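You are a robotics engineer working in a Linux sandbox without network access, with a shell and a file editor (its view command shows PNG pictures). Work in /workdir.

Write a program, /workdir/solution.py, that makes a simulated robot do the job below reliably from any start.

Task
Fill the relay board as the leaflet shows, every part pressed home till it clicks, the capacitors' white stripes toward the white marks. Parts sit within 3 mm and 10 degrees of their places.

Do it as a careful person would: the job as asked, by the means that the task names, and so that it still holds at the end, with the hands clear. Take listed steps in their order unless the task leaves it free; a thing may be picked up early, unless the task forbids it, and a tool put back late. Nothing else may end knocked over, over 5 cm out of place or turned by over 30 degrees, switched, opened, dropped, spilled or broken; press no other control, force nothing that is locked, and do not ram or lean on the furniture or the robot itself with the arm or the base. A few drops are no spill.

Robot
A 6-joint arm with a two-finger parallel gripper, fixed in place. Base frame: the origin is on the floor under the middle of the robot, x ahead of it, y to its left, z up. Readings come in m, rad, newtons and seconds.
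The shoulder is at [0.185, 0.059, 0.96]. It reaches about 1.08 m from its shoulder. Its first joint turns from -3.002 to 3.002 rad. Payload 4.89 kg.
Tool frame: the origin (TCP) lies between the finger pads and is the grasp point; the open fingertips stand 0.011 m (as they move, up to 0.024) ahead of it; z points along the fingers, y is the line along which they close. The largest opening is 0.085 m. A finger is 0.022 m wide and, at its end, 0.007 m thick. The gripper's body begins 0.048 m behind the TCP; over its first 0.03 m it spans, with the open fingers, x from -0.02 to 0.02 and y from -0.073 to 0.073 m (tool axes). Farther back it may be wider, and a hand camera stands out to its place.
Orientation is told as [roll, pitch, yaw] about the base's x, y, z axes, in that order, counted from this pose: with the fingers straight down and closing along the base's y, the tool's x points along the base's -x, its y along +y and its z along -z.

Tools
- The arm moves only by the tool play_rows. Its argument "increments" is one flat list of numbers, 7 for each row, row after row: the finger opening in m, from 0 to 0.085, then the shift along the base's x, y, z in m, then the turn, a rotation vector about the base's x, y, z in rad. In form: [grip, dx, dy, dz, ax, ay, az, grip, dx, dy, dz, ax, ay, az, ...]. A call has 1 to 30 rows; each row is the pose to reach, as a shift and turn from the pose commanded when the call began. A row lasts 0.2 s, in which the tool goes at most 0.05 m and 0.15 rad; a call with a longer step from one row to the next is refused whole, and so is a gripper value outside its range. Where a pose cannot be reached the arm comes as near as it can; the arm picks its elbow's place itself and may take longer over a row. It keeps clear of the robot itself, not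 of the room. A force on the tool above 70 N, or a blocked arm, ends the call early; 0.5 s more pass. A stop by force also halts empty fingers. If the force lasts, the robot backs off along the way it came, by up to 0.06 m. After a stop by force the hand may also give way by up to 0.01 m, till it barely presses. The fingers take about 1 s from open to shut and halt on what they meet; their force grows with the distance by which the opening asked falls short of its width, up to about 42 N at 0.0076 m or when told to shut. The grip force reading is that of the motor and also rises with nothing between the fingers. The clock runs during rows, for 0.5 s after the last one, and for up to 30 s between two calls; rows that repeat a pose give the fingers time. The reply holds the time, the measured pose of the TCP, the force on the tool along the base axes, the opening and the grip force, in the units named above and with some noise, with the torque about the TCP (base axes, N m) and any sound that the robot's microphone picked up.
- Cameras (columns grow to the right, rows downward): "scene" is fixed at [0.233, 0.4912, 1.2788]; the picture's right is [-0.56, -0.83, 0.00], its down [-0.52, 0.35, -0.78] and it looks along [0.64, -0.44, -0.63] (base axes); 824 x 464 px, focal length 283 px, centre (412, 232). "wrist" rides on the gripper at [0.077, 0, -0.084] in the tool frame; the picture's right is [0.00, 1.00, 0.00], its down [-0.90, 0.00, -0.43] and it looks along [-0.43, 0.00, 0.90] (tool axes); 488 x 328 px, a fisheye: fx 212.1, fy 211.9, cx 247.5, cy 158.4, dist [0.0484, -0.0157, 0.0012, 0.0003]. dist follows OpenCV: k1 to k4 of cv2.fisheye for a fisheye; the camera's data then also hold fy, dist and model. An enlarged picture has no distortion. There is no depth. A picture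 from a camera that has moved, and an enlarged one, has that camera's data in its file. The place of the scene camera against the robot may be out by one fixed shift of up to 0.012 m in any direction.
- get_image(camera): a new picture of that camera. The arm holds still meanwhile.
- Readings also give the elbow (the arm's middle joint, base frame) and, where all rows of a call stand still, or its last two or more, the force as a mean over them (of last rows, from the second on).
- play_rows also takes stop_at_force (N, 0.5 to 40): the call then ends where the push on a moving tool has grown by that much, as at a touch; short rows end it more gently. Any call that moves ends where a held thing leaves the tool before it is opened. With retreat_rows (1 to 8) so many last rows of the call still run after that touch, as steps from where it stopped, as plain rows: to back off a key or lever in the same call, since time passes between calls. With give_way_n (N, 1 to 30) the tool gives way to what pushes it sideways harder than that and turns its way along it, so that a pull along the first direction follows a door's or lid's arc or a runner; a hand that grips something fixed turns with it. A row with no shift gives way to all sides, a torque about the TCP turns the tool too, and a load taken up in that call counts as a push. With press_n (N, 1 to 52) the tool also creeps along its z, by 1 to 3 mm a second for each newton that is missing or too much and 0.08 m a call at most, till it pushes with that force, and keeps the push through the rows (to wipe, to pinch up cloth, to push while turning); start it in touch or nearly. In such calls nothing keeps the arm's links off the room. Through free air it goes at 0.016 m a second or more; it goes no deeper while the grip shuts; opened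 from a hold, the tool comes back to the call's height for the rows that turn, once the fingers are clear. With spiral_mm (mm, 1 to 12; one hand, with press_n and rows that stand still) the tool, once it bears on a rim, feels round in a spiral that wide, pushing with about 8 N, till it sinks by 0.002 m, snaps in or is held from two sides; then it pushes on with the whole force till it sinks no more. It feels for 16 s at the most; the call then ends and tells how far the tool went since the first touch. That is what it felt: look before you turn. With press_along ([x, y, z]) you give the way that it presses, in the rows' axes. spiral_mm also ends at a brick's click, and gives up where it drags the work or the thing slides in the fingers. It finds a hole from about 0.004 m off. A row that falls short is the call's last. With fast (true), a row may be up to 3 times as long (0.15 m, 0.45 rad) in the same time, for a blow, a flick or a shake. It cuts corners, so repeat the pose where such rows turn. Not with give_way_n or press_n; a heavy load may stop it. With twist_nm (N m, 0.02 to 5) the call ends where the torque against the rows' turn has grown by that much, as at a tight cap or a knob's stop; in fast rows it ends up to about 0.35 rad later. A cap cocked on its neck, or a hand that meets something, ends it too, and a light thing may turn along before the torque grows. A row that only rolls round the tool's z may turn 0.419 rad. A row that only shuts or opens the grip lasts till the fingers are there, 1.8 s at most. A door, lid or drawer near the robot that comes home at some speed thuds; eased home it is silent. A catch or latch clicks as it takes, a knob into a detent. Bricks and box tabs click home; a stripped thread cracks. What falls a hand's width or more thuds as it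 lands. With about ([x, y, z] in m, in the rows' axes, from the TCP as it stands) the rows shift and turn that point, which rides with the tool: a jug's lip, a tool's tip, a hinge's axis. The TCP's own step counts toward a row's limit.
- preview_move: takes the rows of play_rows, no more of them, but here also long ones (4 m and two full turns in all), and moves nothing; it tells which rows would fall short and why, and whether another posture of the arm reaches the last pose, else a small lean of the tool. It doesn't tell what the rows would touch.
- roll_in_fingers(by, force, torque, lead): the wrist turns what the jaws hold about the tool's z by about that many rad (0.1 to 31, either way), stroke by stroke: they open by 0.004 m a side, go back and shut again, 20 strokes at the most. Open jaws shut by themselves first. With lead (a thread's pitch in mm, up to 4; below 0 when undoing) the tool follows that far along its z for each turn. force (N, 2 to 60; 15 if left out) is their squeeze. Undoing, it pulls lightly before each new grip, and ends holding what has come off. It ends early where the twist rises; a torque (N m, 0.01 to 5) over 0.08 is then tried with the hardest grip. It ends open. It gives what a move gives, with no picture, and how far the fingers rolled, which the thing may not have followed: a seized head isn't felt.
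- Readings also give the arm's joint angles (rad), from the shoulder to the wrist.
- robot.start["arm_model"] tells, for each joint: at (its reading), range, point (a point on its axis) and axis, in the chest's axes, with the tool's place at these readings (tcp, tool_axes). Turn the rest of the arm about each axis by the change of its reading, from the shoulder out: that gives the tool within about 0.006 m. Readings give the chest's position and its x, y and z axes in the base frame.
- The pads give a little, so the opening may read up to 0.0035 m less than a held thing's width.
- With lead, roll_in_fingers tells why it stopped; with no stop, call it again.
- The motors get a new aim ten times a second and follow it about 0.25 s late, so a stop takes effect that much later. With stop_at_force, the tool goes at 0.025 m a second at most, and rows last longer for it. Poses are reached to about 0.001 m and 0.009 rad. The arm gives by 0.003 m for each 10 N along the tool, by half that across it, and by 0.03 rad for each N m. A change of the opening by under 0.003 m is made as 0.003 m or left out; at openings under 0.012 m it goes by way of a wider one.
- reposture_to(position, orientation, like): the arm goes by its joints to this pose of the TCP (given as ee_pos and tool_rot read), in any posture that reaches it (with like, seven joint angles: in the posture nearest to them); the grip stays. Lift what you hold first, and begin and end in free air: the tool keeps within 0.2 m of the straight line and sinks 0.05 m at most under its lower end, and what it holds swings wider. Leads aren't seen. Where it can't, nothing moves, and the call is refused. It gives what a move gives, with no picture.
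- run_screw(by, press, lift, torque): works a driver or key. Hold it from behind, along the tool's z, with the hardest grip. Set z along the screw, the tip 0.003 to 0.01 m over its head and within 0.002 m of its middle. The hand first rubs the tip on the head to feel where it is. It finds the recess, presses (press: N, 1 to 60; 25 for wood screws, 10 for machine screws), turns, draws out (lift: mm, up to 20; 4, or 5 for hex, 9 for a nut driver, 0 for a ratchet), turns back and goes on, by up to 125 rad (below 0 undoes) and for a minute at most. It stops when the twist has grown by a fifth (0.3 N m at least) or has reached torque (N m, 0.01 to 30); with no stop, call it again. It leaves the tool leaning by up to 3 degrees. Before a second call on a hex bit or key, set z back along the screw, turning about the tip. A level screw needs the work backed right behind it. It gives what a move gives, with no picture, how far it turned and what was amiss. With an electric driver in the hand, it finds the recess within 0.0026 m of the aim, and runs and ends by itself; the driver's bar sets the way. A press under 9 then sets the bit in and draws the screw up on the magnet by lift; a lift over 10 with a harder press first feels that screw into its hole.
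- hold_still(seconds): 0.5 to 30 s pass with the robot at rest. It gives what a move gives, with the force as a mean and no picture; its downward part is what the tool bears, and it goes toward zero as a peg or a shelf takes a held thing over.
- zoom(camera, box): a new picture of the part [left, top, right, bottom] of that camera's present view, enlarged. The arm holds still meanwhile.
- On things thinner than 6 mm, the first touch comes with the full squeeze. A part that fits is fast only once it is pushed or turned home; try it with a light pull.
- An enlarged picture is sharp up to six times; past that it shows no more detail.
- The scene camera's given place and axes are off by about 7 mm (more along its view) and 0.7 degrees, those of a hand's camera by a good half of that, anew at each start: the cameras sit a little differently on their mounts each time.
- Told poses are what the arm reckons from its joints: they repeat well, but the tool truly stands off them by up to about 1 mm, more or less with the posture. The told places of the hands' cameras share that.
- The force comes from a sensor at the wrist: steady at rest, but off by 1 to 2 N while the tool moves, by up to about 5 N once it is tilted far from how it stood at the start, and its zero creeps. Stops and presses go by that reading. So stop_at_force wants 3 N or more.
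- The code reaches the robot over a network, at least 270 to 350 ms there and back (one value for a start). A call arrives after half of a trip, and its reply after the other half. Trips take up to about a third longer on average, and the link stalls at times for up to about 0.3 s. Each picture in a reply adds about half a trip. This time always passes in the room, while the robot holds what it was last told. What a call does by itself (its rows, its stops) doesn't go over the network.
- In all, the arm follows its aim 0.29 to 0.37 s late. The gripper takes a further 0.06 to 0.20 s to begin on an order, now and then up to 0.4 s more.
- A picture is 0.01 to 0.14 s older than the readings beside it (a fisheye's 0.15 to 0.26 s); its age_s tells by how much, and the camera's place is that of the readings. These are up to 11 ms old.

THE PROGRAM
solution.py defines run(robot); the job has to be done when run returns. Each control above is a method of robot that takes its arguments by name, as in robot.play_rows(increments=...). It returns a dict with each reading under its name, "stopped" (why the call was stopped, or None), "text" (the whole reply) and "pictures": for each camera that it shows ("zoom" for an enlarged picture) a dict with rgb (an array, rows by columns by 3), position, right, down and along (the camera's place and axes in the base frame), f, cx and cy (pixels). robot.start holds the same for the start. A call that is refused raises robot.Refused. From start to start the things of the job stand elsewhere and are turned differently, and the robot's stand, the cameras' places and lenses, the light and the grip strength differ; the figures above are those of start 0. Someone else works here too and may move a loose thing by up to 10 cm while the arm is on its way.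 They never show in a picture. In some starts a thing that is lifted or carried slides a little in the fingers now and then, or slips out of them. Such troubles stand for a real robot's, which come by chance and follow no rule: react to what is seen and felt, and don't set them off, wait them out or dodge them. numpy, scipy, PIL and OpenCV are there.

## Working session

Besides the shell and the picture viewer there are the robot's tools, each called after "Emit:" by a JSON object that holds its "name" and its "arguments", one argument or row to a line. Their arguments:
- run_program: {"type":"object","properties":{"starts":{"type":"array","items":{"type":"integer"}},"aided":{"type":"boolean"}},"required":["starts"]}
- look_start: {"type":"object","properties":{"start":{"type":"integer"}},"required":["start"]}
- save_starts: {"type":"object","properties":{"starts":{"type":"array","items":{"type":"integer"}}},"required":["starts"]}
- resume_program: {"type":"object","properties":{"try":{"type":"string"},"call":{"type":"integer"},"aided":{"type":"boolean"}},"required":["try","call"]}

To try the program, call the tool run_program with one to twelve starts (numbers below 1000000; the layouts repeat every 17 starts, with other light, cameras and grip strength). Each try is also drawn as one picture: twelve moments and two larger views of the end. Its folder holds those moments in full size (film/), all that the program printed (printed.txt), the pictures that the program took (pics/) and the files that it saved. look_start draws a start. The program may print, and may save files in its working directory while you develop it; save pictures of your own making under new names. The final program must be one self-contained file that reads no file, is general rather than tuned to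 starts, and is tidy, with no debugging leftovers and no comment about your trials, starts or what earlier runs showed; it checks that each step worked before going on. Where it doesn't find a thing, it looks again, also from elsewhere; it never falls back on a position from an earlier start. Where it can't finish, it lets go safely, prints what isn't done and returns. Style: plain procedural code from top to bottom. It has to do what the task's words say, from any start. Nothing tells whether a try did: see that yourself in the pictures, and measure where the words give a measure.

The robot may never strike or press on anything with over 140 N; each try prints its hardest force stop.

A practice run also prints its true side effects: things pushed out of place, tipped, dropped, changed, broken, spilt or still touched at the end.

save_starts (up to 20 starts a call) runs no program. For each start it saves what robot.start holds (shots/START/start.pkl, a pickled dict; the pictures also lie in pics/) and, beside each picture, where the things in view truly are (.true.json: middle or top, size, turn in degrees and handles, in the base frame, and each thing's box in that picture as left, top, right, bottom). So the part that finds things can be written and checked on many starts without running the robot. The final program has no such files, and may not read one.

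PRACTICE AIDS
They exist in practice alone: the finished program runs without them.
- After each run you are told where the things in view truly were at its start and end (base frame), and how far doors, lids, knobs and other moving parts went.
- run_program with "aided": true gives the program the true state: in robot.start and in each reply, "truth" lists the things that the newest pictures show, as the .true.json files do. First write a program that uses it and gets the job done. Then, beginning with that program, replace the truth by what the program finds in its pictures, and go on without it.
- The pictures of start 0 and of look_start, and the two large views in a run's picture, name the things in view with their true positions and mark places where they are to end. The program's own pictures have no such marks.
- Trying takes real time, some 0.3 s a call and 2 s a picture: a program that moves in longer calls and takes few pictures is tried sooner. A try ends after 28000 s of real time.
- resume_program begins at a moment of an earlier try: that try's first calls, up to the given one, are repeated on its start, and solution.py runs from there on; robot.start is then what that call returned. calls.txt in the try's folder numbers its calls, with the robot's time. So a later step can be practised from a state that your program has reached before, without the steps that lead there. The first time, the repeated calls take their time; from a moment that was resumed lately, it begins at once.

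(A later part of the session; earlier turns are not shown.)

```bash
cd /workdir && wc -l src/*.py && ls dev runs | head -150
```

```text
   84 src/a_head.py
  133 src/b_shape.py
  114 src/c_model.py
   25 src/c_rig.py
   97 src/d_edge.py
   95 src/e_colour.py
  203 src/f_find.py
  119 src/g_arm.py
   92 src/h_room.py
  170 src/i_look.py
  235 src/j_plan.py
  179 src/k_handle.py
   61 src/l_main.py
 1607 total
dev:
ba0.py
base0.py
base1.py
board0.pkl
boards.pkl
build.sh
cal0.pkl
dbg.py
e1.py
e2.py
e3.py
e4.py
e5.py
e6.py
fake.py
hl.py
ins.py
lib.py
m_board.py
m_foam.py
m_grip.py
m_parts.py
mont.py
mosaic.py
only.py
ortho.py
parts0.pkl
show.py
t1.py
t10.py
t11.py
t12.py
t13.py
t14.py
t15.py
t16.py
t17.py
t18.py
t19.py
t2.py
t20.py
t21.py
t22.py
t23.py
t24.py
t3.py
t4.py
t5.py
t6.py
t7.py
t8.py
t9.py
truth.pkl
vh.py
vl.py
world0.pkl
world1.pkl
world10.pkl
world11.pkl
world12.pkl
world13.pkl
world14.pkl
world15.pkl
world16.pkl
world2.pkl
world3.pkl
world4.pkl
world5.pkl
world6.pkl
world7.pkl
world8.pkl
world9.pkl

runs:
002_start0
003_start0
004_start0
005_start0
006_start0
006_start1
006_start2
006_start3
006_start4
006_start5
006_start6
006_start7
006_start8
007_start10
007_start11
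007_start12
007_start13
007_start14
007_start15
007_start16
007_start9
008_start0
009_start0
009_start1
009_start2
009_start3
009_start4
009_start5
009_start6
009_start7
010_start10
010_start11
010_start12
010_start13
010_start14
010_start15
010_start16
010_start8
010_start9
011_start0
011_start1
011_start2
011_start3
011_start4
011_start5
011_start6
011_start7
012_start0
012_start7
013_start0
013_start1
013_start2
013_start7
013_start8
013_start9
014_start0
014_start1
014_start16
014_start2
014_start3
014_start5
014_start6
014_start9
```

View /workdir/v/a.png

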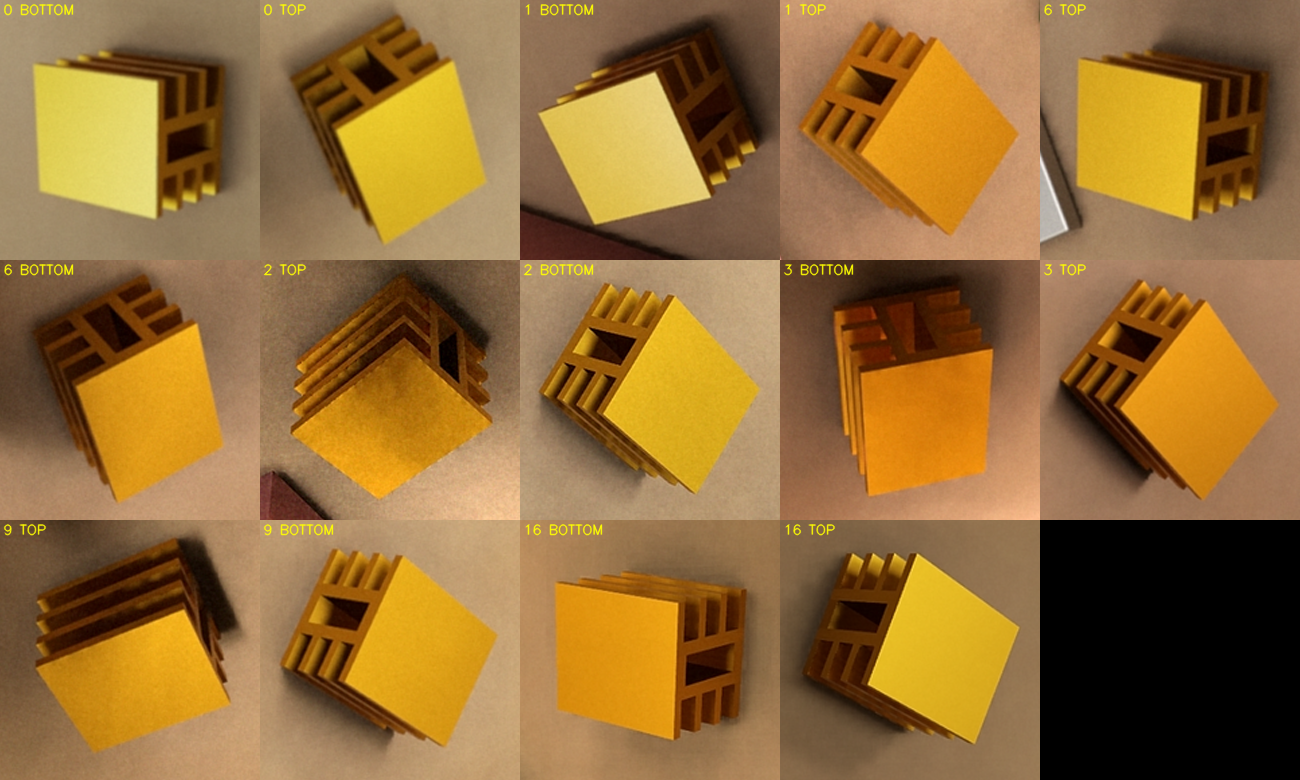

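```bash
cd /workdir && cat src/a_head.py src/b_shape.py src/c_model.py src/c_rig.py
```

```text
"""Fill the relay board: find each part, stand it up, set it in its socket and press it home.

Lengths are in millimetres, angles in radians, and poses are 4 x 4 matrices.
"""
from types import SimpleNamespace as Record

import cv2
import numpy as np
from scipy.spatial.transform import Rotation

cv2.setNumThreads(1)


# ---------------------------------------------------------------- geometry

X, Y, Z = np.eye(3)
DEG = np.pi / 180


def dot(a, b):
    return np.einsum("...i,...i", a, b)


def unit(v):
    return v / np.sqrt(dot(v, v) + 1e-18)[..., None]


def turn(vector):
    return Rotation.from_rotvec(vector).as_matrix()


def turn_between(a, b):
    """Rotation vector that takes the orientation of pose a to that of pose b."""
    return Rotation.from_matrix(b[:3, :3] @ a[:3, :3].T).as_rotvec()


def pose(position=(0, 0, 0), axes=None):
    result = np.eye(4)
    result[:3, 3] = position
    if axes is not None:
        result[:3, :3] = axes
    return result


def inverse(a):
    return np.linalg.inv(a)


def apply(a, points):
    return np.asarray(points) @ a[:3, :3].T + a[:3, 3]


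def shifted(a, vector):
    return pose(vector) @ a


def nudged(a, twist):
    """Pose a after a small shift and turn that are given in its own axes."""
    return a @ pose(twist[:3], turn(twist[3:]))


def twist_between(a, b):
    change = inverse(a) @ b
    return np.r_[change[:3, 3], Rotation.from_matrix(change[:3, :3]).as_rotvec()]


def distance(a, b):
    return np.linalg.norm(a[:3, 3] - b[:3, 3])


def angle(a, b):
    return np.linalg.norm(turn_between(a, b))


def corners(low, high):
    return np.array(np.meshgrid(*zip(low, high))).reshape(3, -1).T


def span(start, end, step):
    """Middles of equal pieces, each about one step long."""
    count = max(1, round(abs(end - start) / step))
    return start + (np.arange(count) + 0.5) * (end - start) / count


# ---------------------------------------------------------------- shapes

def block(colour, x, y, z, width, depth, height, rounding=0.0):
    """A box centred on x, y that rises from z. One without thickness is a printed mark."""
    low = np.array([x - width / 2, y - depth / 2, z], float)
    return Record(colour=colour, low=low, high=low + [width, depth, height], rounding=rounding, barrel=False)


def barrel(colour, x, y, z, diameter, height, rounding=0.0):
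    solid = block(colour, x, y, z, diameter, diameter, height, rounding)
    solid.barrel = True
    return solid


def block_edges(solid, step):
    """Rows of point, tangent, the two face normals, rounding and side for the edges of a box."""
    rows, axes = [], np.eye(3)
    low, high = solid.low + solid.rounding, solid.high - solid.rounding
    flat = high - low < 1e-6
    for i in np.flatnonzero(high - low > 1.9):
        j, k = (i + 1) % 3, (i + 2) % 3
        for sj in (-1, 1):
            for sk in (-1, 1):
                first, second = sj * axes[j], sk * axes[k]
                if flat[j] or flat[k]:
                    first = second = first if flat[j] else second
                    if first @ (low + high + Z) < 0:
                        continue
                for along in span(low[i] + 0.3, high[i] - 0.3, step):
                    point = np.zeros(3)
                    point[[i, j, k]] = along, (high if sj > 0 else low)[j], (high if sk > 0 else low)[k]
                    rows.append([*point, *axes[i], *first, *second, solid.rounding, 0])
    return rows


def barrel_edges(solid, step):
    """The same for the rims and the two side outlines of a cylinder."""
    rows, middle, radius = [], (solid.low + solid.high) / 2, (solid.high[0] - solid.low[0]) / 2
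    flat = solid.high[2] == solid.low[2]
    for z, face, rounding in ((solid.low[2], -Z, 0), (solid.high[2] - solid.rounding, Z, solid.rounding))[int(flat):]:
        for a in span(0, 2 * np.pi, step / radius):
            out = np.array([np.cos(a), np.sin(a), 0])
            point = np.r_[middle[:2], z] + out * (radius - rounding)
            rows.append([*point, *np.cross(Z, out), *(face if flat else out), *face, rounding, 0])
    if not flat:
        for z in span(solid.low[2] + 1, solid.high[2] - 1 - solid.rounding, step):
            rows += [[*middle[:2], z, *Z, *Z, *Z, radius, side] for side in (-1, 1)]
    return rows


def shape(solids, step=1.5, paint=()):
    """Solids in one frame, with points along their edges. Paint colours the surfaces within it."""
    rows = [np.reshape((barrel_edges if s.barrel else block_edges)(s, step), (-1, 14)) for s in solids]
    owner = np.concatenate([np.full(len(r), i) for i, r in enumerate(rows)])
    low, high = np.array([s.low for s in solids]), np.array([s.high for s in solids])
    size = high.max(0) - low.min(0)
    return Record(solids=solids, paint=[*solids, *paint], edges=np.vstack(rows), owner=owner, lows=low, highs=high,
                  low=low.min(0), high=high.max(0), middle=low.min(0) + size / 2, radius=np.linalg.norm(size) / 2,
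                  body=np.array([s.colour == solids[0].colour for s in solids])[owner],
                  barrels=np.array([s.barrel for s in solids]))


def surface(solids, step):
    """Points spread over the surfaces of solids."""
    points = []
    for solid in solids:
        counts = np.ceil((solid.high - solid.low) / step).astype(int) + 1
        cube = np.stack(np.meshgrid(*(np.linspace(-1, 1, n) for n in counts)), -1).reshape(-1, 3)
        cube = cube[abs(cube).max(1) == 1]
        if solid.barrel:
            cube[:, :2] = unit(cube[:, :2]) * abs(cube[:, :2]).max(1, keepdims=True)
        points.append((solid.low + solid.high + cube * (solid.high - solid.low)) / 2)
    return np.vstack(points)


def cast(form, origins, rays, inset=0.0):
    """For each solid and ray, how far the ray runs before it enters; infinite where it misses."""
    origins, rays = (np.ascontiguousarray(a.T, np.float32) for a in np.broadcast_arrays(origins, rays + 1e-9))
    lows, highs = (a.astype(np.float32)[..., None] for a in (form.lows + inset, form.highs - inset))
    a, b = (lows - origins) / rays, (highs - origins) / rays
    enter, leave = np.minimum(a, b).max(1), np.maximum(a, b).min(1)
    for i in np.flatnonzero(form.barrels):
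        offset, flat = origins[:2] - (lows[i, :2] + highs[i, :2]) / 2, rays[:2]
        square = (flat ** 2).sum(0)
        middle = -(offset * flat).sum(0) / square
        room = ((highs[i, 0] - lows[i, 0]) / 2) ** 2 - ((offset + middle * flat) ** 2).sum(0)
        half = np.sqrt(np.maximum(room, 0) / square)
        enter[i] = np.maximum(enter[i], middle - half)
        leave[i] = np.where(room > 0, np.minimum(leave[i], middle + half), -1)
    return np.where((leave >= enter - 1e-6) & (leave > 0) & (highs >= lows).all(1), enter, np.inf)


def in_the_way(things, point, radius, views):
    """Those solids of the things that may hide some of the space round a point from the views."""
    result = []
    for form, at in things:
        start, *eyes = apply(inverse(at), [point, *(view.camera[:3, 3] for view in views)])
        near = (cast(form, start, np.array(eyes) - start, -radius) < 1).any(1)
        if near.any():
            result.append((Record(lows=form.lows[near], highs=form.highs[near], barrels=form.barrels[near]), at))
    return result


def hidden(points, eye, things):
    """Which of the points lie behind one of the things, each a shape with its pose."""
    result = np.zeros(len(points), bool)
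    for form, at in things:
        result |= cast(form, (points - at[:3, 3]) @ at[:3, :3], (eye - points) @ at[:3, :3], 0.3).min(0) < 1
    return result


def seen_edges(form, eye):
    """Edge points of a shape that face an eye in its own frame.

    Gives their numbers, places, tangents and outward directions, and which are outlines.
    """
    point, tangent, first, second = (form.edges[:, i:i + 3] for i in (0, 3, 6, 9))
    radius, side = form.edges[:, 12], form.edges[:, 13]
    sight = unit(eye - point)
    facing_first, facing_second = dot(first, sight) > 0.03, dot(second, sight) > 0.03
    across = unit(np.cross(tangent, sight))
    across *= np.where(side != 0, side, np.sign(dot(across, first + second)))[:, None]
    outline = (facing_first != facing_second) | (side != 0)
    outward = np.where(outline[:, None], across, unit(first + second))
    point = point + radius[:, None] * outward
    index = np.flatnonzero(facing_first | facing_second | (side != 0))
    start = point[index] + 0.05 * outward[index]
    blocked = cast(form, start, eye - start, 0.1) < 1
    blocked[form.owner[index], np.arange(len(index))] = False
    index = index[~blocked.any(0)]
    return index, point[index], tangent[index], outward[index], outline[index]


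# ---------------------------------------------------------------- the things of the job
# A part's frame lies in the middle of its body's underside, with the axes that it has when seated.
# The board's frame lies on the table under its middle: x to the right, y to the back.

def relay(colour):
    pins = [block("metal", side * x, y, -8, 4.9, 1.6, 8) for side in (-1, 1) for x, y in ((6.8, 8), (4.25, -8))]
    return [block(colour, 0, 0, 4, 21.3, 27.7, 30.8, 1), block("black", 0, 0, 0, 22, 27.9, 5.1, 0.5), *pins,
            block("white", 0, -9.2, 34.8, 10, 3.6, 0)]


def fuse(colour):
    return [block(colour, 0, 0, 0, 9, 29, 20.9, 0.9), *(block("metal", 0, y, -12, 1.4, 8.2, 12) for y in (-8, 8))]


def timer(colour):
    return [block(colour, 0, 0, 0, 50, 15.9, 37.9, 1.2), block("metal", -8.7, 0, -8, 23.3, 1.6, 8),
            block("metal", 14.4, 0, -8, 11.3, 1.6, 8), block("red", 18.4, 0, 37.9, 8.3, 11.2, 0)]


def capacitor(colour):
    return [barrel(colour, 0, 0, 0, 25.1, 40.1, 1.9), barrel("metal", 0, 0, 40.1, 19.1, 0),
            block("white", 0, -11.1, 1.3, 10.1, 1, 36.8), block("white", 0, -10.5, 40.2, 10.1, 3.1, 0),
            *(block("metal", x, 0, -6, 2.1, 2.1, 6) for x in (-5, 5))]


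def plug(colour, ways):
    width = 7.62 * ways + 1.8
    holes = [block("black", 7.62 * (i - ways / 2 + 0.5), -7.6, 4.9, 4.4, 0, 6) for i in range(ways)]
    return [block(colour, 0, 0, 0, width, 15.2, 18.9, 0.9), block("metal", 0, 0, -7.5, width - 3.7, 7, 7.5), *holes]


def heat_sink(colour):
    fins = [block(colour, x, 0, 0, 2, 25, 30) for x in (-9.9, -3.3, 3.3, 9.9)]
    return [*fins, block(colour, 0, 0, 0, 19.8, 10.6, 30), *(block("black", 0, 0, z, 15.7, 5.7, 0) for z in (0, 30))]


def knob(colour):
    return [barrel(colour, 0, 0, 0, 20.5, 17.5, 0.4)]


def cover(colour):
    return [block(colour, 0, 0, 0, 95.1, 40.9, 37.3, 1.5)]


def board():
    top = 16.6
    solids = [block("board", 0, 0, top - 1.6, 289.1, 199.2, 1.6), block("metal", 0, 0, 0, 308.9, 219, 4.9),
              block("black", -78, 0, top, 96, 42.1, 2.2), block("grey", -78, 0, top + 2.2, 88.3, 34.4, 10.5),
              block("grey", 98, 68, top, 54.4, 14.5, 8.8), block("black", 89.3, 68, top + 8.8, 24.6, 2.3, 0),
              block("black", 112.4, 68, top + 8.8, 12.8, 2.3, 0),
              block("black", 117, 0, top, 23.7, 13.6, 3.5), block("black", 117, 0, top + 3.5, 14.85, 4.85, 18.6)]
    for x in (-117, -71, -25, 21):
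        solids.append(block("grey", x, 68, top, 27.5, 32.35, 8.8))
        solids += [block("black", x + side * dx, 68 + dy, top + 8.8, 6.5, 2.2, 0)
                   for side in (-1, 1) for dx, dy in ((6.8, 8), (4.25, -8))]
    solids += [block("black", x, y, top + 12.7, 2.2, 9.7, 0) for x in FUSE_PLACES for y in (-8, 8)]
    for x in (12, 62):
        solids.append(block("grey", x, 0, top, 27.4, 27.4, 7.3))
        solids += [block("black", x + dx, 0, top + 7.3, 3.7, 3.7, 0) for dx in (-5, 5)]
    for x, width in ((-118, 20.35), (-68, 28), (-8, 35.65)):
        solids += [block("green", x, -66, top, width, 14.2, 8.8), block("black", x, -66, top + 8.8, width - 5, 9.3, 0)]
    for x in (58, 113):
        solids += [barrel("metal", x, -66, top, 21.6, 8.6), barrel("metal", x, -66, top + 8.6, 5.8, 15)]
    return solids


def foam(pockets):
    return [block("pink", 0, 0, 0, 196.3, 124.3, 18), *(block("black", x, y, 18, w, d, 0) for x, y, w, d in pockets)]


def new_part(name, solids, socket, pockets=(), rests=(X,), turns=1, depth=None, paint=(), reversible=False):
    """A part with its socket (x, y, seat height) and its pockets (foam, x, y) in a foam block.

    rests are axes of the part that may point up where it lies, turns tells how many ways round it
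    fits, depth how far it goes in, and reversible whether both of its ends are alike.
    """
    form, body = shape(solids, 1.2, paint), shape([s for s in solids if s.colour != "metal"], 99)
    ways = [pose(body.middle, turn(Z * 2 * np.pi * i / turns) @ turn(X * np.pi * end)) @ pose(-body.middle)
            for i in range(turns) for end in range(1 + reversible)]
    return Record(name=name, colour=solids[0].colour, form=form, coarse=shape(solids, 3, paint), low=body.low,
                  high=body.high, middle=body.middle, barrel=solids[0].barrel, skin=surface(solids, 4),
                  socket=pose(socket), pockets=pockets, rests=rests, ways=ways, depth=depth or -form.low[2],
                  at=None, last_seen=None, home=False)


def leaflet_parts():
    """The parts in the order of the leaflet's steps."""
    across = (-72.9, -24.3, 24.3, 72.9)
    rolls = [turn(Z * a * DEG) @ -Y for a in (0, 120, 240)]
    stripe = [block("white", 0, -12.4, 1.3, 10.1, 2, 36.8)]
    parts = [new_part(f"{colour} relay", relay(colour), (x, 68, 25.4), [(0, p, 36) for p in across])
             for colour, x in zip(("orange", "blue", "blue", "orange"), (-117, -71, -25, 21))]
    parts += [new_part(f"{colour} fuse", fuse(colour), (x, 0, 29.3), [(0, p, -36) for p in across], turns=2)
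              for colour, x in zip(("yellow", "green", "red", "blue"), FUSE_PLACES)]
    parts.append(new_part("fuse cover", cover("clear"), (-78, 0, 18.8), (), (Z,), 2, 31.4))
    parts.append(new_part("heat sink", heat_sink("gold"), (117, 0, 20.1), (), (X, Y), 2, 18.6, reversible=True))
    parts += [new_part("capacitor", capacitor("purple"), (x, 0, 23.9), [(1, -72.9, 36), (1, 72.9, 36)], rolls,
                       paint=stripe) for x in (12, 62)]
    parts.append(new_part("timer", timer("cream"), (98, 68, 25.4), [(1, 0, 36)], (Y,)))
    parts += [new_part(f"{colour} knob", knob(colour), (x, -66, 26), (), (Z,), 12, 14)
              for colour, x in (("red", 58), ("white", 113))]
    parts += [new_part(f"{ways}-way plug", plug("green", ways), (x, -66, 25.4), [(1, p, -36)], (-Y,))
              for ways, x, p in ((2, -118, 72.9), (3, -68, -72.9), (4, -8, 0))]
    return parts


FUSE_PLACES = (-110.7, -88.9, -67.1, -45.3)
BOARD = shape(board(), 3)
LEAFLET = shape([block("paper", 0, 0, 0, 421, 1, 302)], 6)
FOAMS = (shape(foam([(x, *rest) for x in (-72.9, -24.3, 24.3, 72.9) for rest in ((36, 19.3, 18.55), (-36, 2.4, 25))]), 2),
         shape(foam([(-72.9, 36, 12.9, 2.9), (0, 36, 40.9, 2.55), (72.9, 36, 12.9, 2.9),
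                     (-72.9, -36, 21.6, 7.75), (0, -36, 29.3, 7.75), (72.9, -36, 14.1, 7.75)]), 2))


# ---------------------------------------------------------------- the hand, in the tool's frame

FINGER = shape([block("black", 0, thickness / 2, -start, width, thickness, start - end)
                for width, thickness, start, end in ((22, 7.5, 38, 0), (22, 13, 38, 13), (28, 33, 60, 33))], 99)
HAND = [block("black", 0, 0, -100, 40, 142, 52), barrel("black", 0, 0, -160, 78, 72),
        block("black", -40, 0, -115, 28, 34, 38), block("black", 83, 0, -113, 37, 30, 36),
        block("black", 55, 0, -135, 50, 20, 35), barrel("black", 0, 0, -295, 84, 135)]
FINGER_POINTS = corners(FINGER.lows[0], FINGER.highs[0]), surface(FINGER.solids, 4)
HAND_POINTS = np.vstack([corners(s.low, s.high) for s in HAND if not s.barrel]), surface(HAND, 12)


def fingertip(opening):
    """How far the fingertips stand ahead of the TCP."""
    return np.sqrt(57.5 ** 2 - (opening / 2 - 5.7) ** 2) - 33


def finger_poses(tools, opening):
    """Poses of the two fingers, each with its origin at the inner edge of its tip."""
    offset = np.stack(np.broadcast_arrays(0, opening / 2, fingertip(opening), 1), -1)[..., None]
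    fingers = [tools * [1, 1, 1, 1], tools * [-1, -1, 1, 1]]
    for finger in fingers:
        finger[..., 3:] = finger @ offset
    return fingers
```

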